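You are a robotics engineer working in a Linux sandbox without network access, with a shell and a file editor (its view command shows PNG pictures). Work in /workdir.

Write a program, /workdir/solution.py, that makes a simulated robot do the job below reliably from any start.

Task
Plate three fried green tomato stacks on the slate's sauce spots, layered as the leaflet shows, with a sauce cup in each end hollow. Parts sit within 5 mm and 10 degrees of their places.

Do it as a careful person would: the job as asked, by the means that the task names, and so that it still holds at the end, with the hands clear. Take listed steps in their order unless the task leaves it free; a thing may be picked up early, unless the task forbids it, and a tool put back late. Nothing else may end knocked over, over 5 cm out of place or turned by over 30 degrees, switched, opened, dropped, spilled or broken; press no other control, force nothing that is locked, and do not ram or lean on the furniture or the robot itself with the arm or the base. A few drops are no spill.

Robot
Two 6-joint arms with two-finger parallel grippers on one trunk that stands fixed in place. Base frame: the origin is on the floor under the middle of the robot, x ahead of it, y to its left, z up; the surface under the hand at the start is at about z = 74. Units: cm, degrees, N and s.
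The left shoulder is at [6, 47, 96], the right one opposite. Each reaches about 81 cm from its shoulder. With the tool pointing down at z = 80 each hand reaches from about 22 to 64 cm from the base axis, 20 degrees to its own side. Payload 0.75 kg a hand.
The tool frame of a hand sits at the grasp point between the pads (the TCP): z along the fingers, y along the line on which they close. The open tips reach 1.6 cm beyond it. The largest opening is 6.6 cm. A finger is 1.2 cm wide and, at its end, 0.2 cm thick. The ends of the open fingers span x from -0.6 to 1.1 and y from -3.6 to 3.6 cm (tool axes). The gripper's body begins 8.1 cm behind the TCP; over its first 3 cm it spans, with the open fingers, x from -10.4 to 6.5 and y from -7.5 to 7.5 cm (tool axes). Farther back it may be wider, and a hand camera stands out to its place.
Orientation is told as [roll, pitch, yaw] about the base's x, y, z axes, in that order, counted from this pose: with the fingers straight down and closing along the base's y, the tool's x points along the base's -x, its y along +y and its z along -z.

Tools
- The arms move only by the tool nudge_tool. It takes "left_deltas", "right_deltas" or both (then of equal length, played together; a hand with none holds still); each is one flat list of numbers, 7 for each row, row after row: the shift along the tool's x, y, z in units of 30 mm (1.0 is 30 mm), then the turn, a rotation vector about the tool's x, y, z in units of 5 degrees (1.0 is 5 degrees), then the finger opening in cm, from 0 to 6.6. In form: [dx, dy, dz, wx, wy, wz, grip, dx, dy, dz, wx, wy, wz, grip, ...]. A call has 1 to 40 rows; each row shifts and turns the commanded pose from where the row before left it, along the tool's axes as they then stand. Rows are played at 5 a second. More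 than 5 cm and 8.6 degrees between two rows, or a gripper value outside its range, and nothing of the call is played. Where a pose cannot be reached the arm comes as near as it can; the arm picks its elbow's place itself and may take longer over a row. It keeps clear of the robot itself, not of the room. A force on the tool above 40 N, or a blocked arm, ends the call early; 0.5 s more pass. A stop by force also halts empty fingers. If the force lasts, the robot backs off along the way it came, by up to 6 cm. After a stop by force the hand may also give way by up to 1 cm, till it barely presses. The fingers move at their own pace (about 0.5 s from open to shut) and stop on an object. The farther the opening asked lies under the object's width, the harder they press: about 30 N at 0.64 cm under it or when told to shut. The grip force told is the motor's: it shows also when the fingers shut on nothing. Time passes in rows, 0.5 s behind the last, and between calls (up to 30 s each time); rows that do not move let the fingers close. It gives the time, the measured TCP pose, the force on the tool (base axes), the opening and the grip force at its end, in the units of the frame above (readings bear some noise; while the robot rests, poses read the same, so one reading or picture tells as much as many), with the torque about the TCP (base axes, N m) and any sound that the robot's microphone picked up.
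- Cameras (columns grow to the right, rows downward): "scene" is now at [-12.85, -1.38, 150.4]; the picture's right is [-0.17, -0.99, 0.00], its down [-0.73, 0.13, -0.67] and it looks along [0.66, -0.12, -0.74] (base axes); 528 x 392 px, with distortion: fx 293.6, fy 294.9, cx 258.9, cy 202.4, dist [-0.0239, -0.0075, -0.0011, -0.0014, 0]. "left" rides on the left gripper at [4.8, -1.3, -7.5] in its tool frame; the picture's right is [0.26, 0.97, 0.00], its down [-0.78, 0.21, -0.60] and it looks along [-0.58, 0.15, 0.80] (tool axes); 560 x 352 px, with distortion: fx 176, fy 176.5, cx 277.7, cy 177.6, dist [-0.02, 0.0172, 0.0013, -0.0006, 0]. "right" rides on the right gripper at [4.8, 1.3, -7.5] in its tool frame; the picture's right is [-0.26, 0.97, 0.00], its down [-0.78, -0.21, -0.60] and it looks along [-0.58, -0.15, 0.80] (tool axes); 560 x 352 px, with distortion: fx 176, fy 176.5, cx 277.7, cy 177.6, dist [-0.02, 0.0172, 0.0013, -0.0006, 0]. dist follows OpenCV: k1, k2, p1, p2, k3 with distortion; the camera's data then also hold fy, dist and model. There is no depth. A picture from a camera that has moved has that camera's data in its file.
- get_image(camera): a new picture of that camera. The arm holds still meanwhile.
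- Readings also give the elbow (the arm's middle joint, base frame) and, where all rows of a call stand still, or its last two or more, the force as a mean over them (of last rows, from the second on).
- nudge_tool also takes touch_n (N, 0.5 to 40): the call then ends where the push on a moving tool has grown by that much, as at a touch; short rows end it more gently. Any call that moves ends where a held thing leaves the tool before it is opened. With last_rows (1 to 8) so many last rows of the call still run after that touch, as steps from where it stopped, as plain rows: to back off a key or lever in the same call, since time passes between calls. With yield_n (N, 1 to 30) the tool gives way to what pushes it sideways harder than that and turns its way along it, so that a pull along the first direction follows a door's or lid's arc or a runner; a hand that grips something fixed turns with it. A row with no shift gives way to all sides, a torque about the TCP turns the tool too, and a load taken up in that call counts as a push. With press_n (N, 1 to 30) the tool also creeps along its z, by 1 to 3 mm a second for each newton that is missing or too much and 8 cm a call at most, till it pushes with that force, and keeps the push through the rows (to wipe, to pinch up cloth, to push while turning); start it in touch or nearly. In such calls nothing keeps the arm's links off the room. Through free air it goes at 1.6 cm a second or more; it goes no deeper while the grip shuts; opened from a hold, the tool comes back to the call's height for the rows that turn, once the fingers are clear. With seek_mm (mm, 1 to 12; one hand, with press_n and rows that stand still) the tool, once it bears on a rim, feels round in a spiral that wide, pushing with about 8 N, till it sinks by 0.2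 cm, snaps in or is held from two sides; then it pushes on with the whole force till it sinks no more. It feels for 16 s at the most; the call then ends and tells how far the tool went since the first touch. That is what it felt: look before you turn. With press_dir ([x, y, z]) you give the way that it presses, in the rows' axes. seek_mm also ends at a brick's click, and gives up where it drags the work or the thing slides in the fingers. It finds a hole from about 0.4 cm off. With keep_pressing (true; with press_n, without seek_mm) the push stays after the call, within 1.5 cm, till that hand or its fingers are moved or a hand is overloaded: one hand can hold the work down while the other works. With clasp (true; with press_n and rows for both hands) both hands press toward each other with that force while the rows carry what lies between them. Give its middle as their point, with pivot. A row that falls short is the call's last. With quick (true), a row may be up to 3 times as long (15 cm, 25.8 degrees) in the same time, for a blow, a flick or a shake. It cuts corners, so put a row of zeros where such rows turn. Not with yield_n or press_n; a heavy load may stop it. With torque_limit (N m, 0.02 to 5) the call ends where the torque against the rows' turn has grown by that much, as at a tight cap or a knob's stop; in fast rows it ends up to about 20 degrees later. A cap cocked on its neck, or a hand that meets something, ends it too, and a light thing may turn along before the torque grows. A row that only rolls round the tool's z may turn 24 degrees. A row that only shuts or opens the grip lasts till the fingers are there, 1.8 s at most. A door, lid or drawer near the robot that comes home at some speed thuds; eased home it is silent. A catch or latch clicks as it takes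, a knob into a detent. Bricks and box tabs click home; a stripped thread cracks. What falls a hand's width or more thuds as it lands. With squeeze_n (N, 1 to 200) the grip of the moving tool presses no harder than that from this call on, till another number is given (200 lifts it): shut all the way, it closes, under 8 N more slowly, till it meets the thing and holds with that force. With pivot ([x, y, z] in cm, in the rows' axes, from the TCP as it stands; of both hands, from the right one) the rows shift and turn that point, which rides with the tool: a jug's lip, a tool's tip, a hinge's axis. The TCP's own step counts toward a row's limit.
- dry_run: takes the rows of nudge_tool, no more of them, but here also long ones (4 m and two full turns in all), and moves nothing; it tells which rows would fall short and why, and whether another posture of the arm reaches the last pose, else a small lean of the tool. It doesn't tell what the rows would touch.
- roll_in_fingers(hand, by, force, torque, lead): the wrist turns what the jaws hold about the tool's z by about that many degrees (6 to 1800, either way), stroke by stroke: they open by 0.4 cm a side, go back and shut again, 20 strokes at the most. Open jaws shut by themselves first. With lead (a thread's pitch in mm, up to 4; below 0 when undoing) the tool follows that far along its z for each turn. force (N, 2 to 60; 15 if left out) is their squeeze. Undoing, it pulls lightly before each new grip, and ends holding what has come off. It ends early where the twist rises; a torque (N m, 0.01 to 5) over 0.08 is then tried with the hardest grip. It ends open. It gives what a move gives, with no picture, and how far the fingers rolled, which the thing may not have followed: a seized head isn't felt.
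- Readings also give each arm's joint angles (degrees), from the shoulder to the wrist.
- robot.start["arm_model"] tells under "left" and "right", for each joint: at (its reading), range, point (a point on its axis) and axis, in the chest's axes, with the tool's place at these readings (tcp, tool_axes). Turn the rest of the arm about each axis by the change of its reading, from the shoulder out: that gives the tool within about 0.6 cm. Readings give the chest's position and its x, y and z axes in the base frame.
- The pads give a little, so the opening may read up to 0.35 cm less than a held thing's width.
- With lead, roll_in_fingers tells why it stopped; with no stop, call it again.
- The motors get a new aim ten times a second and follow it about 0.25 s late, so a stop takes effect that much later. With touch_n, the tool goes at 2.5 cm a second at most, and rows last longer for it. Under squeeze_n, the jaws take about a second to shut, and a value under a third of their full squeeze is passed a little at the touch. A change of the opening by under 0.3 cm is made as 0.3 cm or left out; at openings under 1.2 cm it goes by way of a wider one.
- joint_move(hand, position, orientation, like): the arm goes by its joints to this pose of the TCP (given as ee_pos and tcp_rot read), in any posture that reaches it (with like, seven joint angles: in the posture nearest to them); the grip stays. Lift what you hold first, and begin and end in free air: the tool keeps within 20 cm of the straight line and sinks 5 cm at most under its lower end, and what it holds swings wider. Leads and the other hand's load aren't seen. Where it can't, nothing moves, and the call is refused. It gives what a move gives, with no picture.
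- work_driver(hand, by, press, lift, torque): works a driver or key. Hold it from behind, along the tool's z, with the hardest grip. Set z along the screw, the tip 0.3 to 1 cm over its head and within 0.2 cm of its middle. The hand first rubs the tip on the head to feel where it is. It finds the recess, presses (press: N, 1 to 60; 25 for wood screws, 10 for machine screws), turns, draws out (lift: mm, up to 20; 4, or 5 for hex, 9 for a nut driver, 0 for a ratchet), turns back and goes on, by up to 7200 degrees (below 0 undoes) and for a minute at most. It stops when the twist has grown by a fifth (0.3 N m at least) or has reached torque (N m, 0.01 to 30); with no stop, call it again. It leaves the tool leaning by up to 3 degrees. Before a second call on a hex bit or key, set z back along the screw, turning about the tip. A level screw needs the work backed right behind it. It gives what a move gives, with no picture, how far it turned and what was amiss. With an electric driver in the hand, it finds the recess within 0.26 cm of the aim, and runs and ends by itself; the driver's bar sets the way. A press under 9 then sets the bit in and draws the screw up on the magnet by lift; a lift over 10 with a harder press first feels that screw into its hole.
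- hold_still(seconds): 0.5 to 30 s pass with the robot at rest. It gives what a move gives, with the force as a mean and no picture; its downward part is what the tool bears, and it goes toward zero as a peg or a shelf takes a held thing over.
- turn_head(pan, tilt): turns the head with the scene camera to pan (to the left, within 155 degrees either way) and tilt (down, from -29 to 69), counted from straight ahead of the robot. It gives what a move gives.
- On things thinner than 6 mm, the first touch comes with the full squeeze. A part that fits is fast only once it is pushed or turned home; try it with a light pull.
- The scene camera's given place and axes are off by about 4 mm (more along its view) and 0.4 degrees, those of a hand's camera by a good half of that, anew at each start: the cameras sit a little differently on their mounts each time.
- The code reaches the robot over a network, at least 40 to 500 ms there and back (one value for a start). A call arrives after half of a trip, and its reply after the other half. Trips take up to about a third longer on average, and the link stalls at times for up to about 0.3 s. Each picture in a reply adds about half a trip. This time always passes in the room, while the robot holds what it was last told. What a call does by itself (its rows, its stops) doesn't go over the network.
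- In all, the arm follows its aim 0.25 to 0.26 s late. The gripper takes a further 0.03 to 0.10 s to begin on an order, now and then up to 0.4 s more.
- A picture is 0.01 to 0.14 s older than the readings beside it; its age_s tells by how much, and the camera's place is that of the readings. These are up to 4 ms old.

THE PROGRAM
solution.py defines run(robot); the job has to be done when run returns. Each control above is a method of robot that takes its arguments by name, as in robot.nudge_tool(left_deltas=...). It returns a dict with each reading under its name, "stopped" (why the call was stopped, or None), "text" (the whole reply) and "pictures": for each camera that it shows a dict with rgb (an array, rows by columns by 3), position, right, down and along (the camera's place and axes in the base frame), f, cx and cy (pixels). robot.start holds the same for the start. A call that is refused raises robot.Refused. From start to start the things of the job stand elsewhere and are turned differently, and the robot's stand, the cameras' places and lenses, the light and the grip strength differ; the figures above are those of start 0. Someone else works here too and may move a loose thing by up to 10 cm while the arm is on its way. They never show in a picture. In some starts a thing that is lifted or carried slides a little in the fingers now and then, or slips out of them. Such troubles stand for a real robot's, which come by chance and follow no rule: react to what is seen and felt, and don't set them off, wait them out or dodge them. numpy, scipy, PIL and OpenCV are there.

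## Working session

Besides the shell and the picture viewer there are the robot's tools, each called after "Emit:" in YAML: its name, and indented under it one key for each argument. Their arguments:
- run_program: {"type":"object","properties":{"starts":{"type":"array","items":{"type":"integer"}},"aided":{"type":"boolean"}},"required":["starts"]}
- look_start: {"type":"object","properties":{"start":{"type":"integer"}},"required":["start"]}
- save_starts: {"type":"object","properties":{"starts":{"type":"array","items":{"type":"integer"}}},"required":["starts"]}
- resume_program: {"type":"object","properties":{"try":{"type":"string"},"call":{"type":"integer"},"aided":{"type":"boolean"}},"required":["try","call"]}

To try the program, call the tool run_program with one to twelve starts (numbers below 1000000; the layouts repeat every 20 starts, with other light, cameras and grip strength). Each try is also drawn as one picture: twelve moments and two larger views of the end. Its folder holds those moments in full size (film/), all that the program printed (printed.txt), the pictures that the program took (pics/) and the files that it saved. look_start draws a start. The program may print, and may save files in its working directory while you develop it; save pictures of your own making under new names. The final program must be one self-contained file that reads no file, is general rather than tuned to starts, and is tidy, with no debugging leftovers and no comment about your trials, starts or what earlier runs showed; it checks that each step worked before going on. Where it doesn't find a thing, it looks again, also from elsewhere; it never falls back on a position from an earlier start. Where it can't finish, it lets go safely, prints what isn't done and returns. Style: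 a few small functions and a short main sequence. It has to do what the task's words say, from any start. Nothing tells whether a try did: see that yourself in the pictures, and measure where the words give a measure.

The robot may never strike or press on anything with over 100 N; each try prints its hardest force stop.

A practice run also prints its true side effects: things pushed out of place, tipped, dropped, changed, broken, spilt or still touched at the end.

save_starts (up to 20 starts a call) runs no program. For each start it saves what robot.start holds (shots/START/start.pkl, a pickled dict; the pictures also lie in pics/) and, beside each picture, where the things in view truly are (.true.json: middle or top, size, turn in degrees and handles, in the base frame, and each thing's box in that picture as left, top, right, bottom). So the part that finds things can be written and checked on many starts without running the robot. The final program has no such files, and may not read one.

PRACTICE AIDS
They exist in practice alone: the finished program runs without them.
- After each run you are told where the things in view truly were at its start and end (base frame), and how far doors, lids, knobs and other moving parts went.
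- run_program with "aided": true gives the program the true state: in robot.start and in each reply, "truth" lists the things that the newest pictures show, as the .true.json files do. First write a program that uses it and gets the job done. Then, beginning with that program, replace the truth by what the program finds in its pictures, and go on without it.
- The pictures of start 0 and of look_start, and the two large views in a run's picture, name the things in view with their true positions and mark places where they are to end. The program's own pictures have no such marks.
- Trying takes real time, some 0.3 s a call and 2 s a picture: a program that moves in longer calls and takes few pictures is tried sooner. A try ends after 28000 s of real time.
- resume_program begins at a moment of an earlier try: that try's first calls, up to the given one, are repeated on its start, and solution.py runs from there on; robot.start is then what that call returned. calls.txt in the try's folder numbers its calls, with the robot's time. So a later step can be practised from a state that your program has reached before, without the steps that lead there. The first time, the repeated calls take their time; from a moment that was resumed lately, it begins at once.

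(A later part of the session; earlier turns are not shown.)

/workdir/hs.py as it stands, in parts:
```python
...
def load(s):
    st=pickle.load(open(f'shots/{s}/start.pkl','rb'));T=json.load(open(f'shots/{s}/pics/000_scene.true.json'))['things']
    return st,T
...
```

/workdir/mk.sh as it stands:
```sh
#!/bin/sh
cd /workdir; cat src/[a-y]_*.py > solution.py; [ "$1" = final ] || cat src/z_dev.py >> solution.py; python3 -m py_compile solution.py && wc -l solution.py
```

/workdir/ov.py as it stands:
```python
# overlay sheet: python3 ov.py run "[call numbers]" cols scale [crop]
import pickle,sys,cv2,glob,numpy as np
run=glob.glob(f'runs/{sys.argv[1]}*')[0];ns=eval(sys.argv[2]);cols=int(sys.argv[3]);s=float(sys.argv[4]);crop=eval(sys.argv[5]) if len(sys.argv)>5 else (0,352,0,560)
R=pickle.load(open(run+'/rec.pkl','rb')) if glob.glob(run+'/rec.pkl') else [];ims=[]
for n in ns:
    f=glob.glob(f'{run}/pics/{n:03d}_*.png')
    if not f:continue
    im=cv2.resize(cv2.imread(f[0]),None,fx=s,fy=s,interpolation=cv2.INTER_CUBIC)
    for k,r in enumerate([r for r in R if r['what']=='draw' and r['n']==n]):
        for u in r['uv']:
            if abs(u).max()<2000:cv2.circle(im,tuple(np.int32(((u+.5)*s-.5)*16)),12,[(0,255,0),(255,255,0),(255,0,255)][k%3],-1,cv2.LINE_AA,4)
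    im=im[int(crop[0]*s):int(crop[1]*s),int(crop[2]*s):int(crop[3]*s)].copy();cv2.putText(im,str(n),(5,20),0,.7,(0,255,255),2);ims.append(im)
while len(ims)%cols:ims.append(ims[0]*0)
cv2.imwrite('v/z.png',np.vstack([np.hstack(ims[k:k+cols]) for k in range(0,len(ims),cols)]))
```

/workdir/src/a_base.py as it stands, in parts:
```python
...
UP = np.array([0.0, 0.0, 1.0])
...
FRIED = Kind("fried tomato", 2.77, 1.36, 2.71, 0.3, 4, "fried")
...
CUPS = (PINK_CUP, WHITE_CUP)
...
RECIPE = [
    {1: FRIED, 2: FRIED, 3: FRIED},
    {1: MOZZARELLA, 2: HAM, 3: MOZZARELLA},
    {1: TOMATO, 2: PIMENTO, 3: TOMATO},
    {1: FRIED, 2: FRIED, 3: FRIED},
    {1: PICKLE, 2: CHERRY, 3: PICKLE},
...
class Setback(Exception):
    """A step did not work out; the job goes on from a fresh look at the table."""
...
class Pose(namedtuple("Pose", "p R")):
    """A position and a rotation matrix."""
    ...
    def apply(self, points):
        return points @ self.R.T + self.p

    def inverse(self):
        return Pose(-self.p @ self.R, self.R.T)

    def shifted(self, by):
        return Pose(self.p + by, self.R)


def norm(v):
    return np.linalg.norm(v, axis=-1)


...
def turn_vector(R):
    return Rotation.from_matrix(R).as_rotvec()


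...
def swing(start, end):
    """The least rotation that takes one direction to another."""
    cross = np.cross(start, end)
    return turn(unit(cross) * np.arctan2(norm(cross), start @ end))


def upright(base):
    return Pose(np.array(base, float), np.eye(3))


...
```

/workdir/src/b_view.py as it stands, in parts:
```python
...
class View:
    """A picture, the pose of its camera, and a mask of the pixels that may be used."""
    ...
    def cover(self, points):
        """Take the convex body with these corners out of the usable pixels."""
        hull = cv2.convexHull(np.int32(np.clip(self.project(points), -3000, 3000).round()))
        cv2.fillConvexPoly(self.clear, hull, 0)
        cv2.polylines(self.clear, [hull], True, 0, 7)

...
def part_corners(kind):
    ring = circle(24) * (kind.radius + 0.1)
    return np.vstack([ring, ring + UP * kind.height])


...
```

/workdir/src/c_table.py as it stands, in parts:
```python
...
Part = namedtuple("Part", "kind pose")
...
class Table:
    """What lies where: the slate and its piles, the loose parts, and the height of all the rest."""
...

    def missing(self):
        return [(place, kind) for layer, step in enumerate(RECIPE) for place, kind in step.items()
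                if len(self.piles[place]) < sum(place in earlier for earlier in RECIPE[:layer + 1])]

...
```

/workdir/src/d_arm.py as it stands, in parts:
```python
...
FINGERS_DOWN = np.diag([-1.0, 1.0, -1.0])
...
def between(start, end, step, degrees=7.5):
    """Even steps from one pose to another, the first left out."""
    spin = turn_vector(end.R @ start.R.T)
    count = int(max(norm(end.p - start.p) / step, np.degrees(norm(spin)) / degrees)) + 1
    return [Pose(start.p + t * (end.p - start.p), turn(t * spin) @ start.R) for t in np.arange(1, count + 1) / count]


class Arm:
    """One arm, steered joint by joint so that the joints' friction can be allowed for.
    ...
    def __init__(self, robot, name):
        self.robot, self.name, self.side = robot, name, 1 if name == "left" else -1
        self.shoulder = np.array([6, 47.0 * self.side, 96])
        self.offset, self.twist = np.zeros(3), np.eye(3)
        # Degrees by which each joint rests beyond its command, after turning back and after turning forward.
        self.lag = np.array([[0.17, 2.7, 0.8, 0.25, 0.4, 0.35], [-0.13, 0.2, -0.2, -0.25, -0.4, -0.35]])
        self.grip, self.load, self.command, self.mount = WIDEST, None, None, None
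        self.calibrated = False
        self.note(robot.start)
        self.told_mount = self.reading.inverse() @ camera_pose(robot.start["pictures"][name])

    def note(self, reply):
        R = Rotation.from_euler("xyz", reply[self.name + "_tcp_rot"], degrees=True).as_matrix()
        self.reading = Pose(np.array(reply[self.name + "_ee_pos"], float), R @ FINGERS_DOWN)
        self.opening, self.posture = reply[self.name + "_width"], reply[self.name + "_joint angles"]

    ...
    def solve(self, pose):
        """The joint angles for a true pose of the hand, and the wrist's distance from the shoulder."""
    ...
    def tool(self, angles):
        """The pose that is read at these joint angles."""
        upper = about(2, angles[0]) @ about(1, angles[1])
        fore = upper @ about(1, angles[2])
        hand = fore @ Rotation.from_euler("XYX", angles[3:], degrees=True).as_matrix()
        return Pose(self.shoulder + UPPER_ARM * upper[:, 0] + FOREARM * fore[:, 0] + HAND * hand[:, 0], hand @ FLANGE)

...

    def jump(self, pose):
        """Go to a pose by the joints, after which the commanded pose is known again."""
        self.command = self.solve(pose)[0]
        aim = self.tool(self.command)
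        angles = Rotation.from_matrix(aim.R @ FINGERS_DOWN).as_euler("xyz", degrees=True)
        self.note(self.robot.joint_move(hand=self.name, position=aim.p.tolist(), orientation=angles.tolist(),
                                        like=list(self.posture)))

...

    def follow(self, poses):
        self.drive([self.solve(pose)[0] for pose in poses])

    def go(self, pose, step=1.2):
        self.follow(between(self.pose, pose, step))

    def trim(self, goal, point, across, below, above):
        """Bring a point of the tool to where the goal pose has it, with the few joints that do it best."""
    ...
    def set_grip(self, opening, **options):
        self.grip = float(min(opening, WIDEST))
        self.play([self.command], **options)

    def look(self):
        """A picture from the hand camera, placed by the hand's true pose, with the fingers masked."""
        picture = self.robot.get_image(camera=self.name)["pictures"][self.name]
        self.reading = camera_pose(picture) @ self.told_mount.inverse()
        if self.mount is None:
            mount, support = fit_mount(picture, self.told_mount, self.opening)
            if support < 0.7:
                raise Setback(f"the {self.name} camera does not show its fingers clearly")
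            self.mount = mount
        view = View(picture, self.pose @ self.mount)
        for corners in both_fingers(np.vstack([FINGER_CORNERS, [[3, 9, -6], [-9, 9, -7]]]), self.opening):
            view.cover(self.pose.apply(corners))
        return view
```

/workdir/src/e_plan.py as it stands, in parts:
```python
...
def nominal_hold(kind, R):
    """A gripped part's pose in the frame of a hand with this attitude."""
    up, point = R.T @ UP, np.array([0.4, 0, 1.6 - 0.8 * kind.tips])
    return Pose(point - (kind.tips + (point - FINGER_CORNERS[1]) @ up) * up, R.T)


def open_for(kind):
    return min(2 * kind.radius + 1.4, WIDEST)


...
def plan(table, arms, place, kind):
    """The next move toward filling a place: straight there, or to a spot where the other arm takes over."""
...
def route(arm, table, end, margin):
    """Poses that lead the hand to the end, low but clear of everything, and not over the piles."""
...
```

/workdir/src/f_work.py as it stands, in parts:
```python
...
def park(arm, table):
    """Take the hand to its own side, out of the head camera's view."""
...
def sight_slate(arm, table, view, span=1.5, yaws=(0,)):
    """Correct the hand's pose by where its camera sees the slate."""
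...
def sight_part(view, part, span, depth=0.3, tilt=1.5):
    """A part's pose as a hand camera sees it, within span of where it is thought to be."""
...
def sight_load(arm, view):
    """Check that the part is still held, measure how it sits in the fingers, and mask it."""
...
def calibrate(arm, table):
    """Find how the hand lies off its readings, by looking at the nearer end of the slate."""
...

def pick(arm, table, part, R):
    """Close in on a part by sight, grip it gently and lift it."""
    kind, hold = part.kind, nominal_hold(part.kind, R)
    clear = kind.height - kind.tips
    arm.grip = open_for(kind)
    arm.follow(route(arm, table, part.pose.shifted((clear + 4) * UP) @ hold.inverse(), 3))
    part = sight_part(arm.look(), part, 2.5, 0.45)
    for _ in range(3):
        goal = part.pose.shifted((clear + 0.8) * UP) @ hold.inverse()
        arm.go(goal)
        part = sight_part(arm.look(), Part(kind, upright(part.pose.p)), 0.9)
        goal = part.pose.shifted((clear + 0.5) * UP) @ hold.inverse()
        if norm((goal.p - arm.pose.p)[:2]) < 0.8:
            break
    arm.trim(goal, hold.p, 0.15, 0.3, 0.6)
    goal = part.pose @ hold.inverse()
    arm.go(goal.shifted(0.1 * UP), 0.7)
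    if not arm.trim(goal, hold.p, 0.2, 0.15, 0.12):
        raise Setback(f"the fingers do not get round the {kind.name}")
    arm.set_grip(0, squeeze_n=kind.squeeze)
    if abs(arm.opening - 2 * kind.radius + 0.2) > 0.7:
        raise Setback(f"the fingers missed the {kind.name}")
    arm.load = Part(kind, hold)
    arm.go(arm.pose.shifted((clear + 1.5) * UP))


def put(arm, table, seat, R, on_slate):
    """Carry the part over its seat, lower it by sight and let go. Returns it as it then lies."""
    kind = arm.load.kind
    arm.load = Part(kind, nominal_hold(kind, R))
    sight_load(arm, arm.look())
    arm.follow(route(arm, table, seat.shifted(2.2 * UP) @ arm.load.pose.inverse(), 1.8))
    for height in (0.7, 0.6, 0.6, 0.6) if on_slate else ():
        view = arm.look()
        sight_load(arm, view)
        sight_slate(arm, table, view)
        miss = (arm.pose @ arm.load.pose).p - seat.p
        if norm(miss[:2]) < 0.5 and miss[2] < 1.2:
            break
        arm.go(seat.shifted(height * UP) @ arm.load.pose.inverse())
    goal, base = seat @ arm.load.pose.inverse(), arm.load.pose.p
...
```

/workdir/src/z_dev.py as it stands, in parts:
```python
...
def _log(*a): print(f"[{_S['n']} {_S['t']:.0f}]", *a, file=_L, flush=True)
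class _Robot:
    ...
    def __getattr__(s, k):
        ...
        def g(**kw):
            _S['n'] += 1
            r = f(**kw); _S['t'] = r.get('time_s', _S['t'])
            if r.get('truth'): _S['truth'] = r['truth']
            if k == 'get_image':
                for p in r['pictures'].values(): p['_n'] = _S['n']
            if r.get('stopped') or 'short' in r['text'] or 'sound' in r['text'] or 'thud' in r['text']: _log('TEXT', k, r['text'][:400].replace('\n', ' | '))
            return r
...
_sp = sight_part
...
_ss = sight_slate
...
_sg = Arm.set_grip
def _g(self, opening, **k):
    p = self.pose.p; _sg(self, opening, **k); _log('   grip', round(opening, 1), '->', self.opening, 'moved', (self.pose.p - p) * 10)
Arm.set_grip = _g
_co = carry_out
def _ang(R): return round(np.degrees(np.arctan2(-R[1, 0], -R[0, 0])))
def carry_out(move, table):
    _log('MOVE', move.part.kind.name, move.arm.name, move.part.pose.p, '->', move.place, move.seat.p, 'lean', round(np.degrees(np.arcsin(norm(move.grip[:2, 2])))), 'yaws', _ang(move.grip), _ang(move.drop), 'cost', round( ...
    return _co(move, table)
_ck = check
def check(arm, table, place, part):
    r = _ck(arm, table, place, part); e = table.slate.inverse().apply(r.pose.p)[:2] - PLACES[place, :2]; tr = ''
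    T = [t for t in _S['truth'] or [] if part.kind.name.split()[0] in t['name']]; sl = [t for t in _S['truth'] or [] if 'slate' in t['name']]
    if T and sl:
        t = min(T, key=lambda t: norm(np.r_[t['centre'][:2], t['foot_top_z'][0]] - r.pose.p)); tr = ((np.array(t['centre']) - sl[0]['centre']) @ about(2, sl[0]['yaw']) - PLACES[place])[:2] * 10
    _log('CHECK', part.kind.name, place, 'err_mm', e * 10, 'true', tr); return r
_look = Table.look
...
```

```bash
cd /workdir && python3 - <<'E'
import re
p='src/d_arm.py';s=open(p).read()
s=s.replace('''        # Degrees by which each joint rests beyond its command, after turning back and after turning forward.
        self.lag = np.array([[0.17, 2.7, 0.8, 0.25, 0.4, 0.35], [-0.13, 0.2, -0.2, -0.25, -0.4, -0.35]])
''','''        self.friction = np.array([[0.17, 0.88, 0.4, 0.25, 0.4, 0.35], [-0.13, -0.35, -0.3, -0.25, -0.4, -0.35]])
''')
a=s.index('    def jump(');b=s.index('    def follow(')
s=s[:a]+'''    def lag(self, angles):
        """Degrees by which each joint rests beyond its command, after turning back and after turning forward."""
        upper, fore = np.cos(np.radians([angles[1], angles[1] + angles[2]]))
        return self.friction + np.outer([1, 0.35], [0, 1.8 * upper + 0.75 * fore, 0.5 * fore, 0, 0, 0])

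    def jump(self, pose):
        """Go to a pose by the joints, after which the commanded pose is known again."""
        target = self.solve(pose)[0]
        command = target - np.choose(target > self.solve(self.pose)[0], self.lag(target))
        aim, self.command = self.tool(command), None
        angles = Rotation.from_matrix(aim.R @ FINGERS_DOWN).as_euler("xyz", degrees=True)
        self.note(self.robot.joint_move(hand=self.name, position=aim.p.tolist(), orientation=angles.tolist(),
                                        like=list(self.posture)))
        self.command = command

    def play(self, commands, **options):
        """Run through these joint commands."""
        rows, at = [], self.tool(self.command)
        for command in commands:
            for pose in between(at, self.tool(command), 4.8, 8.4):
                step, at = at.inverse() @ pose, pose
                rows.append([*step.p / 3, *np.degrees(turn_vector(step.R)) / 5, self.grip])
        self.command = None
        for first in range(0, len(rows), 40):
            reply = self.robot.nudge_tool(**{self.name + "_deltas": np.ravel(rows[first:first + 40]).tolist()}, **options)
            self.note(reply)
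            if reply["stopped"]:
                raise Setback(f"the {self.name} arm was stopped: {reply['stopped']}")
        self.command = commands[-1]

    def drive(self, targets):
        """Take the joints through these angles, each command leading by the joint's lag.

        The last command lies midway between the lags, where friction holds the joints still.
        """
        angles, commands = self.solve(self.pose)[0], [self.command]
        way, run_up = np.zeros(6, int), np.zeros(6)
        for target in targets:
            moving = abs(target - angles) > 0.05
            forward = np.where(moving, target > angles, way).astype(int)
            run_up = run_up * (forward == way) + moving * abs(target - angles)
            commands.append(np.where(moving, target - np.choose(forward, self.lag(target)), commands[-1]))
            way, angles = forward, np.where(moving, target, angles)
        self.play(commands[1:] + 3 * commands[-1:] + [angles - self.lag(angles).mean(0)])
        self.friction[way, range(6)] += 0.2 * (run_up > 0.5) * np.clip(self.solve(self.pose)[0] - angles, -0.6, 0.6)

'''+s[b:]
s=s.replace('''        self.play([self.command], **options)''','''        self.play(2 * [self.command], **options)''')
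open(p,'w').write(s)

p='src/f_work.py';s=open(p).read()
a=s.index('def pick(')
s=s[:a]+'''def pick(arm, table, part, R):
    """Close in on a part by sight, grip it gently and lift it."""
    kind, hold = part.kind, nominal_hold(part.kind, R)
    clear = kind.height - kind.tips
    arm.grip = open_for(kind)
    arm.follow(route(arm, table, part.pose.shifted((clear + 4) * UP) @ hold.inverse(), 3))
    part = sight_part(arm.look(), part, 2.5, 0.45)
    for _ in range(3):
        arm.go(upright(part.pose.p + (clear + 0.8) * UP) @ hold.inverse())
        part = sight_part(arm.look(), Part(kind, upright(part.pose.p)), 0.9)
        goal = upright(part.pose.p) @ hold.inverse()
        if norm((goal.p - arm.pose.p)[:2]) < 0.8:
            break
    arm.trim(goal.shifted((clear + 0.5) * UP), hold.p, 0.15, 0.3, 0.6)
    arm.go(goal.shifted(0.1 * UP), 0.7)
    if not arm.trim(goal, hold.p, 0.2, 0.15, 0.2):
        raise Setback(f"the fingers do not get round the {kind.name}")
    arm.load = Part(kind, hold)
    arm.set_grip(0, squeeze_n=kind.squeeze)
    if abs(arm.opening - 2 * kind.radius + 0.2) > 0.7:
        raise Setback(f"the fingers missed the {kind.name}")
    arm.go(arm.pose.shifted((clear + 1.5) * UP))
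    sight_load(arm, arm.look())


def put(arm, table, seat, R, on_slate):
    """Carry the part over its seat, lower it by sight and let go. Returns it as it then lies."""
    kind = arm.load.kind
    arm.follow(route(arm, table, Pose(seat.p + 2.2 * UP - R @ arm.load.pose.p, R), 1.8))
    for attempt in range(8):
        view = arm.look()
        sight_load(arm, view)
        if on_slate:
            sight_slate(arm, table, view)
        base, level = arm.load.pose.p, swing(R @ arm.load.pose.R[:, 2], UP) @ R
        goal, miss = Pose(seat.p + LET_GO * UP - level @ base, level), arm.pose.apply(base) - seat.p
        slack = 0.15 + 0.02 * attempt if on_slate else 1
        if norm(miss[:2]) < slack and miss[2] < LET_GO + 0.15:
            break
        if norm(miss[:2]) > 0.5 + slack or miss[2] > 1.3:
            arm.go(goal.shifted(0.6 * UP))
        else:
            arm.trim(goal.shifted(0.3 * UP), base, 0.7 * slack, 0.25, 0.5)
            arm.trim(goal, base, 0.8 * slack, 0.15, 0.12)
    else:
        raise Setback(f"the {kind.name} does not get to its place")
    left = Part(kind, upright(seat.p + miss * [1, 1, 0]))
    let_go(arm)
    return left


LET_GO = 0.1


def let_go(arm):
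    kind, arm.load = arm.load.kind, None
    arm.set_grip(open_for(kind))
    arm.go(arm.pose.shifted((kind.height - kind.tips + 1.5) * UP))


def check(arm, table, place, part):
    """Look at a part on the slate; returns it as it lies."""
    table.piles[place].append(part.kind)
    view = arm.look()
    try:
        sight_slate(arm, table, view)
    finally:
        table.piles[place].pop()
    return sight_part(view, part, 0.9, 0.15)


def carry_out(move, table):
    arm, part, R = move.arm, move.part, move.grip
    table.loose = [other for other in table.loose if other is not part]
    for attempt in range(3):
        pick(arm, table, part, R)
        part = put(arm, table, move.seat, move.drop, move.place is not None)
        if move.place is None:
            table.relays.append(part.pose.p)
            table.last_seen[part.kind] = [other.pose.p for other in table.loose if other.kind is part.kind] + [part.pose.p]
            return
        part, R = check(arm, table, move.place, part), move.drop
        if norm((part.pose.p - move.seat.p)[:2]) < 0.3 + 0.05 * attempt:
            break
    table.piles[move.place].append(part.kind)


def next_place(table):
    """The place to fill next: within the leaflet's current step, the one farthest from the supply."""
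    todo = next(filter(None, table.steps_left()))
    side = 1 if todo[0][1] in (FRIED, *CUPS) else -1
    return min(todo, key=lambda item: side * table.seat(item[0]).p[1])


def recover(arm, table):
    if arm.command is None:
        arm.jump(arm.pose.shifted(3 * UP))
    if arm.load:
        table.last_seen[arm.load.kind] = [other.pose.p for other in table.loose if other.kind is arm.load.kind] + [arm.pose.p]
        let_go(arm)
    elif arm.pose.p[2] < 85:
        arm.go(arm.pose.shifted(3 * UP))


def run(robot):
    table, arms = Table(robot), [Arm(robot, "left"), Arm(robot, "right")]
    robot.turn_head(pan=0, tilt=50)
    setbacks = 0
    while table.missing() and setbacks < 8:
        try:
            for arm in arms:
                park(arm, table)
            table.look()
            for arm in arms:
                if not arm.calibrated:
                    calibrate(arm, table)
                    park(arm, table)
            carry_out(plan(table, arms, *next_place(table)), table)
        except Setback as setback:
            print("Setback:", setback)
            setbacks += 1
            for arm in arms:
                recover(arm, table)
    for arm in arms:
        park(arm, table)
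    print("Not done:" if table.missing() else "Done.", *(f"{kind.name} at place {place};" for place, kind in table.missing()))


'''
open(p,'w').write(s)
p='src/c_table.py';s=open(p).read()
a=s.index('    def missing(');b=s.index('    def look(')
s=s[:a]+'''    def steps_left(self):
        """For each step of the leaflet, the places and kinds that are still to be done."""
        return [[(place, kind) for place, kind in step.items()
                 if len(self.piles[place]) <= sum(place in earlier for earlier in RECIPE[:layer])]
                for layer, step in enumerate(RECIPE)]

    def missing(self):
        return sum(self.steps_left(), [])

'''+s[b:]
open(p,'w').write(s)
p='src/z_dev.py';s=open(p).read()
s=s.replace("""                for p in r['pictures'].values(): p['_n'] = _S['n']
""","""                _S['pic'] += 1
                for p in r['pictures'].values(): p['_n'] = _S['n']
                _REC.append(dict(what='pic', n=_S['n'], k=_S['pic']))
""")
s=s.replace("""    p = self.pose.p; _sg(self, opening, **k); _log('   grip', round(opening, 1), '->', self.opening, 'moved', (self.pose.p - p) * 10)
""","""    p = self.pose.p; _sg(self, opening, **k); _log('   grip', round(opening, 1), '->', self.opening, 'moved', (self.pose.p - p) * 10)
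    if _PROBE and opening > 0 and _S.get('put'):
        table, seat, kind = _S['put']; hand = (self.offset.copy(), self.twist.copy())
        try:
            v = self.look(); v2 = View(v.picture, v.camera); v2.clear = v.clear.copy(); v.cover(seat.apply(part_corners(kind))); _ss(self, table, v); v2.camera = v.camera
            _S['open'] = _sp(v2, Part(kind, seat), 0.9, 0.3).pose; _S['hand'] = self.pose.apply(_S['base']) - seat.p
        except Setback: pass
        self.offset, self.twist = hand
""")
s=s.replace("_co = carry_out","""_PROBE = True
_put = put
def put(arm, table, seat, R, on_slate):
    _S['put'] = (table, seat, arm.load.kind) if on_slate else None; _S['open'] = None
    try: return _put(arm, table, seat, R, on_slate)
    finally: _S['put'] = None
_lg = let_go
def let_go(arm):
    _S['before'] = arm.pose @ arm.load.pose; _S['base'] = arm.load.pose.p; _S['R'] = arm.pose.R; return _lg(arm)
_co = carry_out""")
s=s.replace("""    _log('CHECK', part.kind.name, place, 'err_mm', e * 10, 'true', tr); return r""","""    seat = table.seat(place).p; y = _S['R'][:, 1] * [1, 1, 0]; B = np.array([np.cross(y, UP), y, UP]) * 10; f = lambda v: np.round(B @ v, 1)
    _log('CHECK', part.kind.name[:6], place, arm.name[0], 'lean', round(np.degrees(np.arcsin(norm(_S['R'][:2, 2])))), 'held', f(_S['before'].p - seat), *(('hand', f(_S['hand']), 'open', f(_S['open'].p - seat)) if _S['open'] else ()), 'end', f(r.pose.p - seat), 'err', round(norm(e) * 10, 1), 'true', round(norm(tr), 1) if len(tr) else ''); return r""")
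open(p,'w').write(s)
p='ov.py';s=open(p).read()
s=s.replace("""    f=glob.glob(f'{run}/pics/{n:03d}_*.png')
    if not f:continue
""","""    k=[r['k'] for r in R if r['what']=='pic' and r['n']==n]
    if not k:continue
    f=[x for x in sorted(glob.glob(f'{run}/pics/*.png'),key=lambda x:int(x.split('/')[-1].split('_')[0])) if '/000_' not in x][k[0]-1:]
""")
open(p,'w').write(s)
E
./mk.sh; ls runs/009*/pics | head -20; ls runs/009*/pics/*.png | wc -l; grep -c get_image runs/009*/calls.txt
```

```text
1080 solution.py
000_left.json
000_left.png
000_right.json
000_right.png
000_scene.json
000_scene.png
005_scene.json
005_scene.png
007_left.json
007_left.png
013_right.json
013_right.png
018_left.json
018_left.png
021_left.json
021_left.png
027_left.json
027_left.png
030_left.json
030_left.png
55
52
```

Emit:
run_program:
  starts: [9,0,1,2]
  aided: true

```text
start 9: the program ran to its end; ended at 484 s after 274 calls; force stops 0; side effects: none; picture: runs/011_start9/film.png
truly, at the start (base frame, cm): slate platter middle [45.0, 5.2, 74.8], turned -85.0 degrees; fried green tomato middle [50.0, 44.0, 75.1], turned -90.0 degrees; mozzarella round middle [49.1, -22.8, 74.9], turned -43.0 degrees; red tomato slice middle [40.2, -29.1, 74.9], turned 4.0 degrees; fried green tomato middle [50.0, 35.0, 75.1], turned 51.0 degrees; pickle chip middle [39.2, -47.2, 74.5], turned 141.0 degrees; fried green tomato middle [43.4, 44.0, 75.1], turned 145.0 degrees; ham round middle [40.1, -22.9, 74.9], turned -168.0 degrees; pimento cheese round middle [49.2, -29.0, 74.9], turned -121.0 degrees; fried green tomato middle [43.4, 35.0, 75.1], turned -74.0 degrees; yellow cherry tomato half middle [33.3, -45.7, 74.9], turned 61.0 degrees; fried green tomato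 middle [36.8, 44.0, 75.1], turned 20.0 degrees; mozzarella round middle [31.2, -35.4, 74.9], turned 67.0 degrees; red tomato slice middle [31.1, -23.0, 74.9], turned 114.0 degrees; fried green tomato middle [36.8, 35.0, 75.1], turned 161.0 degrees; pickle chip middle [31.2, -29.2, 74.9], turned -152.0 degrees
truly, at the end (base frame, cm): slate platter middle [45.0, 5.2, 74.8], turned -85.0 degrees; fried green tomato middle [50.0, 44.0, 75.1], turned -90.0 degrees; mozzarella round middle [49.2, -22.8, 74.9], turned -43.0 degrees; red tomato slice middle [40.2, -29.1, 74.9], turned 4.0 degrees; fried green tomato middle [50.0, 35.0, 75.1], turned 51.0 degrees; pickle chip middle [39.2, -47.2, 74.5], turned 141.0 degrees; fried green tomato middle [43.8, 44.0, 75.1], turned 147.0 degrees; ham round middle [40.2, -22.9, 74.9], turned -168.0 degrees; pimento cheese round middle [49.2, -29.0, 74.9], turned -121.0 degrees; fried green tomato middle [45.5, -4.0, 76.3], turned -171.0 degrees; yellow cherry tomato half middle [33.3, -45.7, 74.9], turned 61.0 degrees; fried green tomato middle [44.2, 14.7, 76.3], turned 16.0 degrees; mozzarella round middle [44.1, 14.7, 77.5], turned -121.0 degrees; red tomato slice middle [31.2, -22.9, 74.9], turned 114.0 degrees; fried green tomato middle [44.8, 5.3, 76.3], turned -159.0 degrees; pickle chip middle [31.2, -29.1, 74.9], turned -152.0 degrees
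Setback: the fried tomato is not where it was expected
Setback: the fried tomato is not where it was expected
Setback: the fried tomato is not where it was expected
Setback: the fingers do not get round the ham
Setback: the fingers do not get round the ham
Setback: the fingers do not get round the ham
Setback: the fingers do not get round the ham
Setback: the fingers do not get round the ham
Not done: ham at place 2; mozzarella at place 3; red tomato at place 1; pimento cheese at place 2; red tomato at place 3; fried tomato at place 1; fried tomato at place 2; fried tomato at place 3; pickle at place 1; cherry tomato half at place 2; pickle at place 3; pink sauce cup at place 0; white sauce cup at place 4;

start 0: the program ran to its end; ended at 513 s after 337 calls; force stops 0; side effects: none; picture: runs/011_start0/film.png
truly, at the start (base frame, cm): slate platter middle [36.6, -5.1, 74.8], turned 81.0 degrees; fried green tomato middle [49.7, 34.0, 75.1], turned -92.0 degrees; mozzarella round middle [49.0, -33.3, 74.9], turned -43.0 degrees; red tomato slice middle [40.0, -39.5, 74.9], turned 4.0 degrees; fried green tomato middle [49.4, 25.0, 75.1], turned 49.0 degrees; pickle chip middle [49.1, -58.5, 74.5], turned 12.0 degrees; fried green tomato middle [43.1, 34.2, 75.1], turned 143.0 degrees; ham round middle [40.0, -33.3, 74.9], turned -168.0 degrees; pimento cheese round middle [49.0, -39.5, 74.9], turned -121.0 degrees; fried green tomato middle [42.8, 25.3, 75.1], turned -76.0 degrees; yellow cherry tomato half middle [39.7, -56.3, 74.9], turned -63.0 degrees; fried green tomato middle [36.5, 34.5, 75.1], turned 18.0 degrees; mozzarella round middle [31.0, -45.7, 74.9], turned 67.0 degrees; red tomato slice middle [31.0, -33.3, 74.9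], turned 114.0 degrees; fried green tomato middle [36.2, 25.5, 75.1], turned 159.0 degrees; pickle chip middle [31.0, -39.5, 74.9], turned -152.0 degrees
truly, at the end (base frame, cm): slate platter middle [36.6, -5.1, 74.8], turned 81.0 degrees; fried green tomato middle [49.7, 34.0, 75.1], turned -92.0 degrees; mozzarella round middle [37.9, 4.1, 77.5], turned -39.0 degrees; red tomato slice middle [38.0, 4.0, 78.6], turned -24.0 degrees; fried green tomato middle [36.5, -5.1, 76.3], turned 14.0 degrees; pickle chip middle [49.1, -58.5, 74.5], turned 12.0 degrees; fried green tomato middle [34.9, -14.4, 76.3], turned 42.0 degrees; ham round middle [36.6, -5.3, 77.5], turned 152.0 degrees; pimento cheese round middle [36.8, -5.1, 78.6], turned -61.0 degrees; fried green tomato middle [42.8, 25.3, 75.1], turned -76.0 degrees; yellow cherry tomato half middle [39.7, -56.3, 74.9], turned -63.0 degrees; fried green tomato middle [38.0, 4.3, 76.3], turned -3.0 degrees; mozzarella round middle [35.1, -14.6, 77.5], turned 45.0 degrees; red tomato slice middle [32.8, -33.1, 74.9], turned 119.0 degrees; fried green tomato middle [36.2, 25.5, 75.1], turned 159.0 degrees; pickle chip middle [31.0, -39.5, 74.9], turned -152.0 degrees
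Setback: the red tomato is not where it was expected
Setback: the red tomato is not where it was expected
Setback: the red tomato is not where it was expected
Setback: the red tomato is not where it was expected
Setback: the red tomato is not where it was expected
Setback: the red tomato is not where it was expected
Setback: the red tomato is not where it was expected
Setback: the red tomato is not where it was expected
Not done: red tomato at place 1; fried tomato at place 1; fried tomato at place 2; fried tomato at place 3; pickle at place 1; cherry tomato half at place 2; pickle at place 3; pink sauce cup at place 0; white sauce cup at place 4;

start 1: the program ran to its end; ended at 525 s after 313 calls; force stops 0; side effects: none; picture: runs/011_start1/film.png
truly, at the start (base frame, cm): slate platter middle [41.5, 4.5, 74.8], turned -91.0 degrees; fried green tomato middle [52.0, 43.1, 75.1], turned -90.0 degrees; mozzarella round middle [49.0, -23.3, 74.9], turned -43.0 degrees; red tomato slice middle [40.0, -29.5, 74.9], turned 4.0 degrees; fried green tomato middle [52.0, 34.1, 75.1], turned 51.0 degrees; pickle chip middle [50.2, -43.5, 74.5], turned 63.0 degrees; fried green tomato middle [45.4, 43.1, 75.1], turned 145.0 degrees; ham round middle [40.0, -23.3, 74.9], turned -168.0 degrees; pimento cheese round middle [49.0, -29.5, 74.9], turned -121.0 degrees; fried green tomato middle [45.4, 34.1, 75.1], turned -74.0 degrees; yellow cherry tomato half middle [40.9, -45.4, 74.9], turned -30.0 degrees; fried green tomato middle [38.8, 43.1, 75.1], turned 20.0 degrees; mozzarella round middle [31.0, -35.7, 74.9], turned 67.0 degrees; red tomato slice middle [31.0, -23.3, 74.9], turned 114.0 degrees; fried green tomato middle [38.8,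 34.1, 75.1], turned 161.0 degrees; pickle chip middle [31.0, -29.5, 74.9], turned -152.0 degrees
truly, at the end (base frame, cm): slate platter middle [41.5, 4.5, 74.8], turned -91.0 degrees; fried green tomato middle [52.0, 43.1, 75.1], turned -90.0 degrees; mozzarella round middle [41.1, -5.1, 77.5], turned -37.0 degrees; red tomato slice middle [40.5, -29.0, 74.9], turned 0.0 degrees; fried green tomato middle [52.0, 34.1, 75.1], turned 51.0 degrees; pickle chip middle [50.2, -43.5, 74.5], turned 63.0 degrees; fried green tomato middle [41.7, 14.1, 76.3], turned 96.0 degrees; ham round middle [41.5, 4.6, 77.5], turned 168.0 degrees; pimento cheese round middle [49.0, -29.5, 74.9], turned -121.0 degrees; fried green tomato middle [41.2, -4.8, 76.3], turned -171.0 degrees; yellow cherry tomato half middle [40.9, -45.4, 74.9], turned -30.0 degrees; fried green tomato middle [38.8, 43.1, 75.1], turned 20.0 degrees; mozzarella round middle [41.6, 14.1, 77.5], turned 151.0 degrees; red tomato slice middle [31.0, -23.3, 74.9], turned 114.0 degrees; fried green tomato middle [41.5, 4.6, 76.3], turned 151.0 degrees; pickle chip middle [31.0, -29.5, 74.9], turned -152.0 degrees
Setback: the fried tomato is not where it was expected
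Setback: the red tomato is not where it was expected
Setback: the red tomato is not where it was expected
Setback: the red tomato is not where it was expected
Setback: the red tomato is not where it was expected
Setback: the red tomato is not where it was expected
Setback: the red tomato is not where it was expected
Setback: the red tomato is not where it was expected
Not done: red tomato at place 1; pimento cheese at place 2; red tomato at place 3; fried tomato at place 1; fried tomato at place 2; fried tomato at place 3; pickle at place 1; cherry tomato half at place 2; pickle at place 3; pink sauce cup at place 0; white sauce cup at place 4;

start 2: the program ran to its end; ended at 502 s after 306 calls; force stops 0; side effects: none; picture: runs/011_start2/film.png
truly, at the start (base frame, cm): slate platter middle [37.8, 15.0, 74.8], turned 81.0 degrees; fried green tomato middle [50.0, 54.0, 75.1], turned -90.0 degrees; mozzarella round middle [49.0, -13.3, 74.9], turned -43.0 degrees; red tomato slice middle [40.0, -19.5, 74.9], turned 4.0 degrees; fried green tomato middle [50.0, 45.0, 75.1], turned 51.0 degrees; pickle chip middle [51.9, -32.2, 74.5], turned 129.0 degrees; fried green tomato middle [43.4, 54.0, 75.1], turned 145.0 degrees; ham round middle [40.0, -13.3, 74.9], turned -168.0 degrees; pimento cheese round middle [49.0, -19.5, 74.9], turned -121.0 degrees; fried green tomato middle [43.4, 45.0, 75.1], turned -74.0 degrees; yellow cherry tomato half middle [42.1, -34.4, 74.9], turned -153.0 degrees; fried green tomato middle [36.8, 54.0, 75.1], turned 20.0 degrees; mozzarella round middle [31.0, -25.7, 74.9], turned 67.0 degrees; red tomato slice middle [31.0, -13.3, 74.9], turned 114.0 degrees; fried green tomato middle [36.8, 45.0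, 75.1], turned 161.0 degrees; pickle chip middle [31.0, -19.5, 74.9], turned -152.0 degrees
truly, at the end (base frame, cm): slate platter middle [37.8, 15.0, 74.8], turned 81.0 degrees; fried green tomato middle [50.0, 54.0, 75.1], turned -90.0 degrees; mozzarella round middle [39.1, 24.2, 77.5], turned 39.0 degrees; red tomato slice middle [40.3, -19.3, 74.9], turned 4.0 degrees; fried green tomato middle [50.0, 45.0, 75.1], turned 51.0 degrees; pickle chip middle [51.9, -32.2, 74.5], turned 129.0 degrees; fried green tomato middle [36.3, 5.7, 76.3], turned 51.0 degrees; ham round middle [37.7, 14.9, 77.5], turned -149.0 degrees; pimento cheese round middle [49.3, -19.3, 74.9], turned -121.0 degrees; fried green tomato middle [39.3, 24.4, 76.3], turned -169.0 degrees; yellow cherry tomato half middle [42.1, -34.4, 74.9], turned -153.0 degrees; fried green tomato middle [37.8, 15.1, 76.3], turned -80.0 degrees; mozzarella round middle [31.3, -25.5, 74.9], turned 67.0 degrees; red tomato slice middle [31.3, -13.1, 74.9], turned 114.0 degrees; fried green tomato middle [36.8, 45.0, 75.1], turned 161.0 degrees; pickle chip middle [31.3, -19.3, 74.9], turned -152.0 degrees
Setback: the fingers do not get round the mozzarella
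Setback: the fingers do not get round the mozzarella
Setback: the fingers do not get round the mozzarella
Setback: the fingers do not get round the mozzarella
Setback: the fingers do not get round the mozzarella
Setback: the fingers do not get round the mozzarella
Setback: the fingers do not get round the mozzarella
Setback: the fingers do not get round the mozzarella
Not done: mozzarella at place 1; red tomato at place 1; pimento cheese at place 2; red tomato at place 3; fried tomato at place 1; fried tomato at place 2; fried tomato at place 3; pickle at place 1; cherry tomato half at place 2; pickle at place 3; pink sauce cup at place 0; white sauce cup at place 4;
```

```bash
cd /workdir && grep -h CHECK runs/011*/dev.txt | cut -d' ' -f4- | tr -s ' '; for s in 9 0 1 2; do echo == $s; grep -m2 -B4 SETBACK runs/011_start$s/dev.txt | cut -c1-170| tr -s ' '; done
```

```text
fried 1 l lean 27 held [-0.3 0.6 0.3] hand [-0.3 0.1 0.3] open [-2.9 0. -0.5] end [-3.3 -0. 0.1] err 3.3 true 2.2
fried 1 l lean 29 held [-1.8 0.3 0.4] hand [-1.5 0.2 -0.7] open [-3.5 -0.6 -0.4] end [-4. -0.5 0.1] err 4.0 true 3.5
fried 1 l lean 29 held [ 1. -0.5 2.2] hand [ 0.4 -0.5 1.9] open [-2.3 -1.3 -0.9] end [-3.1 -1.4 0.1] err 3.4 true 2.3
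fried 2 l lean 14 held [-1.4 -0.6 0.1] hand [-1. -0.4 0.1] open [-1.7 -0.5 -0.1] end [-1.8 -0.7 0.1] err 1.9 true 1.0
fried 3 l lean 1 held [ 0.5 -0.3 0.9] hand [0.4 0.6 1.1] open [-0.7 0.1 -1. ] end [-1.8 1.5 2.3] err 2.4 true 0.9
mozzar 3 r lean 12 held [-0.5 -0.2 0.9] hand [-0.3 0.3 1.2] open [-2. 0.6 -1. ] end [-2.3 0.7 -0.7] err 2.4 true 2.6
ham 2 r lean 3 held [-1.2 -0.4 0.7] hand [-0.6 -0.3 1. ] open [-1. -0.8 -0.7] end [-1.1 -0.9 -0.3] err 1.4 true 2.0
mozzar 1 r lean 3 held [ 0.1 -0.5 -0.4] hand [ 0.4 -0.9 -0.3] open [-0.7 -0.5 -0.5] end [-1.3 -0.3 -0.1] err 1.3 true 1.2
red to 3 r lean 15 held [-0.2 -0.5 0.2] hand [ 0.8 -0.9 0.4] open [-2.5 -0.3 -1.1] end [-2.9 -0.2 -0.6] err 2.9 true 3.0
piment 2 r lean 2 held [ 1.1 -0.5 -0.1] hand [ 1.3 -0.4 0.2] open [ 0.2 -0.5 0.6] end [ 0.4 -0.5 0.7] err 0.7 true 2.0
fried 3 l lean 20 held [ 0.2 -0.6 -0.1] hand [-0. -0.5 -0.3] open [-3.1 -1.2 -0.1] end [-3.2 -0.9 0.1] err 3.4 true 3.1
fried 3 l lean 20 held [-0.6 -0.2 1.6] hand [-1.2 -0.1 0.3] open [-3.8 -0.9 0. ] end [-3.9 -0.4 0.3] err 4.0 true 3.8
fried 3 l lean 20 held [0.4 0.2 0.7] hand [-0.5 -0.2 0.8] open [-2.7 -0.4 -0.2] end [-3.2 0. 0.3] err 3.2 true 2.4
fried 2 l lean 0 held [1.1 0.3 0.4] hand [0.5 0.1 0.7] open [-0.5 0.1 0.3] end [ 0.1 0.4 -0.5] err 0.5 true 1.0
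fried 1 l lean 0 held [1.5 1. 1.5] hand [0.9 0.7 1.8] open [-0.2 0.6 0.2] end [ 0.2 0.8 -0.3] err 0.8 true 1.1
mozzar 1 l lean 0 held [-0.2 0.5 0.6] hand [0.1 1.1 0.9] open [-0.9 0.4 -0.1] end [-1. 0.3 0.1] err 1.0 true 1.2
ham 2 r lean 22 held [ 0.4 -1. 2.5] hand [ 0.9 -0.4 2.5] open [ 0.5 -0.3 -0.6] end [ 0.1 -0.2 -0.2] err 0.2 true 1.0
mozzar 3 r lean 13 held [-0.6 0.1 0.6] hand [-1.2 0.4 0.8] open [-2.3 0.5 -0.8] end [-2.5 0.5 -0.5] err 2.5 true 2.6
fried 1 l lean 1 held [1.4 0.8 0.7] hand [1.6 0.7 1. ] open [-0.5 0.8 -0.2] end [-0.3 1. 0.3] err 1.0 true 0.8
fried 2 l lean 2 held [ 0.7 1.1 -0. ] hand [ 0.8 0. -0. ] open [-0.9 0.7 -0.3] end [-0.7 0.8 0.2] err 1.1 true 1.0
fried 3 l lean 1 held [0.9 0.2 0.1] hand [1.2 0.3 0. ] open [-1.4 0.2 0.2] end [-0.9 -0. 0. ] err 0.9 true 0.2
mozzar 3 l lean 23 held [0.5 0. 1.6] hand [ 0.3 -0.6 1.6] open [-1.9 -0.3 -1. ] end [-2.3 -0.3 -0.9] err 2.3 true 2.6
ham 2 l lean 23 held [-0.5 -0.5 -0.3] hand [-0.4 -0.5 -0.1] open [-0.9 -0.8 -0.5] end [-1.3 -0.8 -0.2] err 1.5 true 1.4
fried 3 l lean 26 held [-0.5 0.4 1.3] hand [0.8 0.4 2. ] open [-4.5 -0.5 -0.3] end [-4.9 -0.2 0.2] err 4.9 true 4.9
fried 3 l lean 25 held [-0.1 -0.5 0.2] hand [ 0.5 -0.1 0.6] open [-3.1 -0.9 -0.3] end [-3.2 -0.7 -0.2] err 3.3 true 4.2
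fried 2 l lean 1 held [-1.1 0.3 1.5] hand [-0.7 -0.9 1.8] open [-1.6 0.1 0.3] end [-1.1 0.5 0.1] err 1.2 true 2.2
fried 1 l lean 2 held [-0.3 -0.1 2.4] hand [ 0.2 -0.3 2.1] open [-0.5 0.2 0.4] end [-0.1 0.2 -0.2] err 0.2 true 0.5
mozzar 1 l lean 1 held [ 0. -0.7 1.1] hand [ 0.1 -0.7 1.2] open [-0.8 -0.9 -0.6] end [-1. -1. -0.3] err 1.4 true 0.8
== 9
[83 142] part fried tomato [43.78 44.37 74.31] d_mm [ 0.06 0.57 -0.39] tilt [-0.05 -0.28] sup 0.87 true [43.4, 44.0] z74.4 tilt0
[84 144] trim [ 1.33 -1.29 4.07] -> [0.24 0.46 1.9 ] calls 1 True rot [0.36 0.22 1.02]
[85 147] trim [ 0.61 -0.51 0.7 ] -> [ 0.61 -0.51 0.7 ] calls 0 True rot [ 0.01 -0.14 0.01]
[86 148] grip 0 -> 5.26 moved [0.1 0.8 0.2]
[88 151] SETBACK the fried tomato is not where it was expected
--
[97 166] part fried tomato [43.89 44.4 74.31] d_mm [-0. 0.81 -0.34] tilt [-0.22 -0.58] sup 0.82 true [43.5, 44.0] z74.4 tilt0
[97 166] trim [ 0.8 -0.92 3.47] -> [ 0.8 -0.92 3.47] calls 0 True rot [-0.02 -0.23 -0.02]
[99 170] trim [ 0.62 -0.74 2.16] -> [ 0.33 -0.55 0.76] calls 1 True rot [ 0.08 -0.07 0.71]
[100 172] grip 0 -> 5.26 moved [0. 0.2 0.1]
[102 175] SETBACK the fried tomato is not where it was expected
== 0
[191 284] part red tomato [ 41.7 -40.74 74.13] d_mm [-1.2 0.3 -0.43] tilt [-1.25 0.72] sup 0.92 true [40.0, -39.5] z74.4 tilt0
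[192 286] trim [ 2.28 -1.07 2.47] -> [-0.69 -0.05 -0.45] calls 1 True rot [0.13 0.49 0.97]
[193 288] trim [-1.06 0.13 0.75] -> [-1.06 0.13 0.75] calls 0 True rot [0.07 0.11 0.07]
[194 290] grip 0 -> 4.73 moved [ 0.7 -0.1 0.1]
[196 292] SETBACK the red tomato is not where it was expected
--
[251 376] part red tomato [ 32.49 -34.09 74.15] d_mm [-0.68 0.23 -0.57] tilt [-0.71 -0.24] sup 1.0 true [31.0, -33.3] z74.4 tilt0
[251 376] trim [1.11 0.77 3.66] -> [1.11 0.77 3.66] calls 0 True rot [ 0.04 -0.09 0. ]
[252 378] trim [0.78 0. 1.57] -> [0.78 0. 1.57] calls 0 True rot [-0.04 -0.2 -0.2 ]
[253 380] grip 0 -> 4.68 moved [-0.1 0.2 0.1]
[255 382] SETBACK the red tomato is not where it was expected
== 1
[99 158] CHECK fried 2 l lean 0 held [1.1 0.3 0.4] hand [0.5 0.1 0.7] open [-0.5 0.1 0.3] end [ 0.1 0.4 -0.5] err 0.5 true 1.0
[102 164] LOOK 15 of 15 slate [41.02 4.79 74. ]
[102 164] MOVE fried tomato left [44.9 43.3 74.37] -> 1 [41.21 14.29 75.56] lean 0 yaws -40 -55 cost 0.6
[104 169] part fried tomato [44.93 43.41 74.35] d_mm [ 0.26 1.09 -0.25] tilt [-0.2 0.17] sup 1.0 true [45.4, 43.1] z74.4 tilt0
[106 172] SETBACK the fried tomato is not where it was expected
--
[226 370] part red tomato [ 39.62 -29.4 74.19] d_mm [-0.29 0.49 -0.19] tilt [-0.57 -0.22] sup 1.0 true [40.0, -29.5] z74.4 tilt0
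[226 370] trim [-1.09 -0.3 3.74] -> [-1.09 -0.3 3.74] calls 0 True rot [-0.12 -0.07 -0. ]
[227 372] trim [0.31 1.1 0.63] -> [0.31 1.1 0.63] calls 0 True rot [ 0.02 -0.1 -0.07]
[228 375] grip 0 -> 4.83 moved [0.1 0.3 0.1]
[230 377] SETBACK the red tomato is not where it was expected
== 2
[164 263] part mozzarella [ 32.24 -25.37 74.18] d_mm [11.45 6.26 -1.85] tilt [-1.07 -0.39] sup 0.8 true [31.0, -25.7] z74.4 tilt0
[166 265] part mozzarella [ 31.91 -25.58 74.01] d_mm [-3.34 -2.05 -1.7 ] tilt [-1.53 -1.11] sup 0.83 true [31.0, -25.7] z74.4 tilt0
[167 267] trim [2.93 1.53 4.38] -> [-0.56 0.48 -0.36] calls 1 True rot [-0.2 0.72 -1.03]
[176 282] trim [1.05 0.62 3.03] -> [0.9 0.91 2.93] calls 8 False rot [ 0.19 -0.32 -1.24]
[176 282] SETBACK the fingers do not get round the mozzarella
--
[182 293] part mozzarella [ 32.25 -25.38 74.24] d_mm [11.51 6.17 -1.32] tilt [-1.06 -0.24] sup 0.85 true [31.0, -25.7] z74.4 tilt0
[184 296] part mozzarella [ 31.93 -25.59 74.03] d_mm [-3.24 -2.08 -2.13] tilt [-1.54 -1.01] sup 0.86 true [31.0, -25.7] z74.4 tilt0
[185 298] trim [3.02 3.55 4.96] -> [ 0.22 -0.24 -0.67] calls 1 True rot [-0.85 0.59 -1.31]
[194 312] trim [1.48 0.64 3.03] -> [0.95 1.06 3.02] calls 8 False rot [-0.3 -0.32 -1.52]
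[194 312] SETBACK the fingers do not get round the mozzarella
```

```bash
cd /workdir && grep -m3 -A1 SETBACK runs/011_start0/dev.txt | cut -c1-150; python3 ov.py 011_start0 "[191,196,251,255]" 2 2 "(60,330,130,430)"; cp v/z.png v/z1.png; python3 ov.py 011_start2 "[164,166]" 2 2 "(40,330,110,450)"; cp v/z.png v/z2.png; grep MOVE runs/011_start2/dev.txt | sed -n 5,7p; grep MOVE runs/011_start9/dev.txt | tail -1
```

```text
[196 292] SETBACK the red tomato is not where it was expected
[196 292]    part FAIL red tomato [ 41.83 -40.78  76.63] sup 0.54
--
[255 382] SETBACK the red tomato is not where it was expected
[255 382]    part FAIL red tomato [ 32.68 -34.07  76.85] sup 0.43
--
[268 402] SETBACK the red tomato is not where it was expected
[268 402]    part FAIL red tomato [ 32.88 -34.22  76.77] sup 0.51
[97 158] MOVE mozzarella left [49.21 -0.4  74.  ] -> 3 [39.59 24.27 76.92] lean 25 yaws -55 25 cost 2.3
[119 191] MOVE ham right [ 40.   -13.4   74.37] -> None [49.2  0.  74. ] lean 20 yaws 85 55 cost 6.1
[139 224] MOVE ham left [49.51 -0.3  74.  ] -> 2 [37.98 14.91 76.92] lean 20 yaws -55 -5 cost 1.5
[257 450] MOVE ham right [ 40.4  -23.    74.37] -> 2 [45.21  5.33 76.92] lean 25 yaws -85 60 cost 3.0
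```

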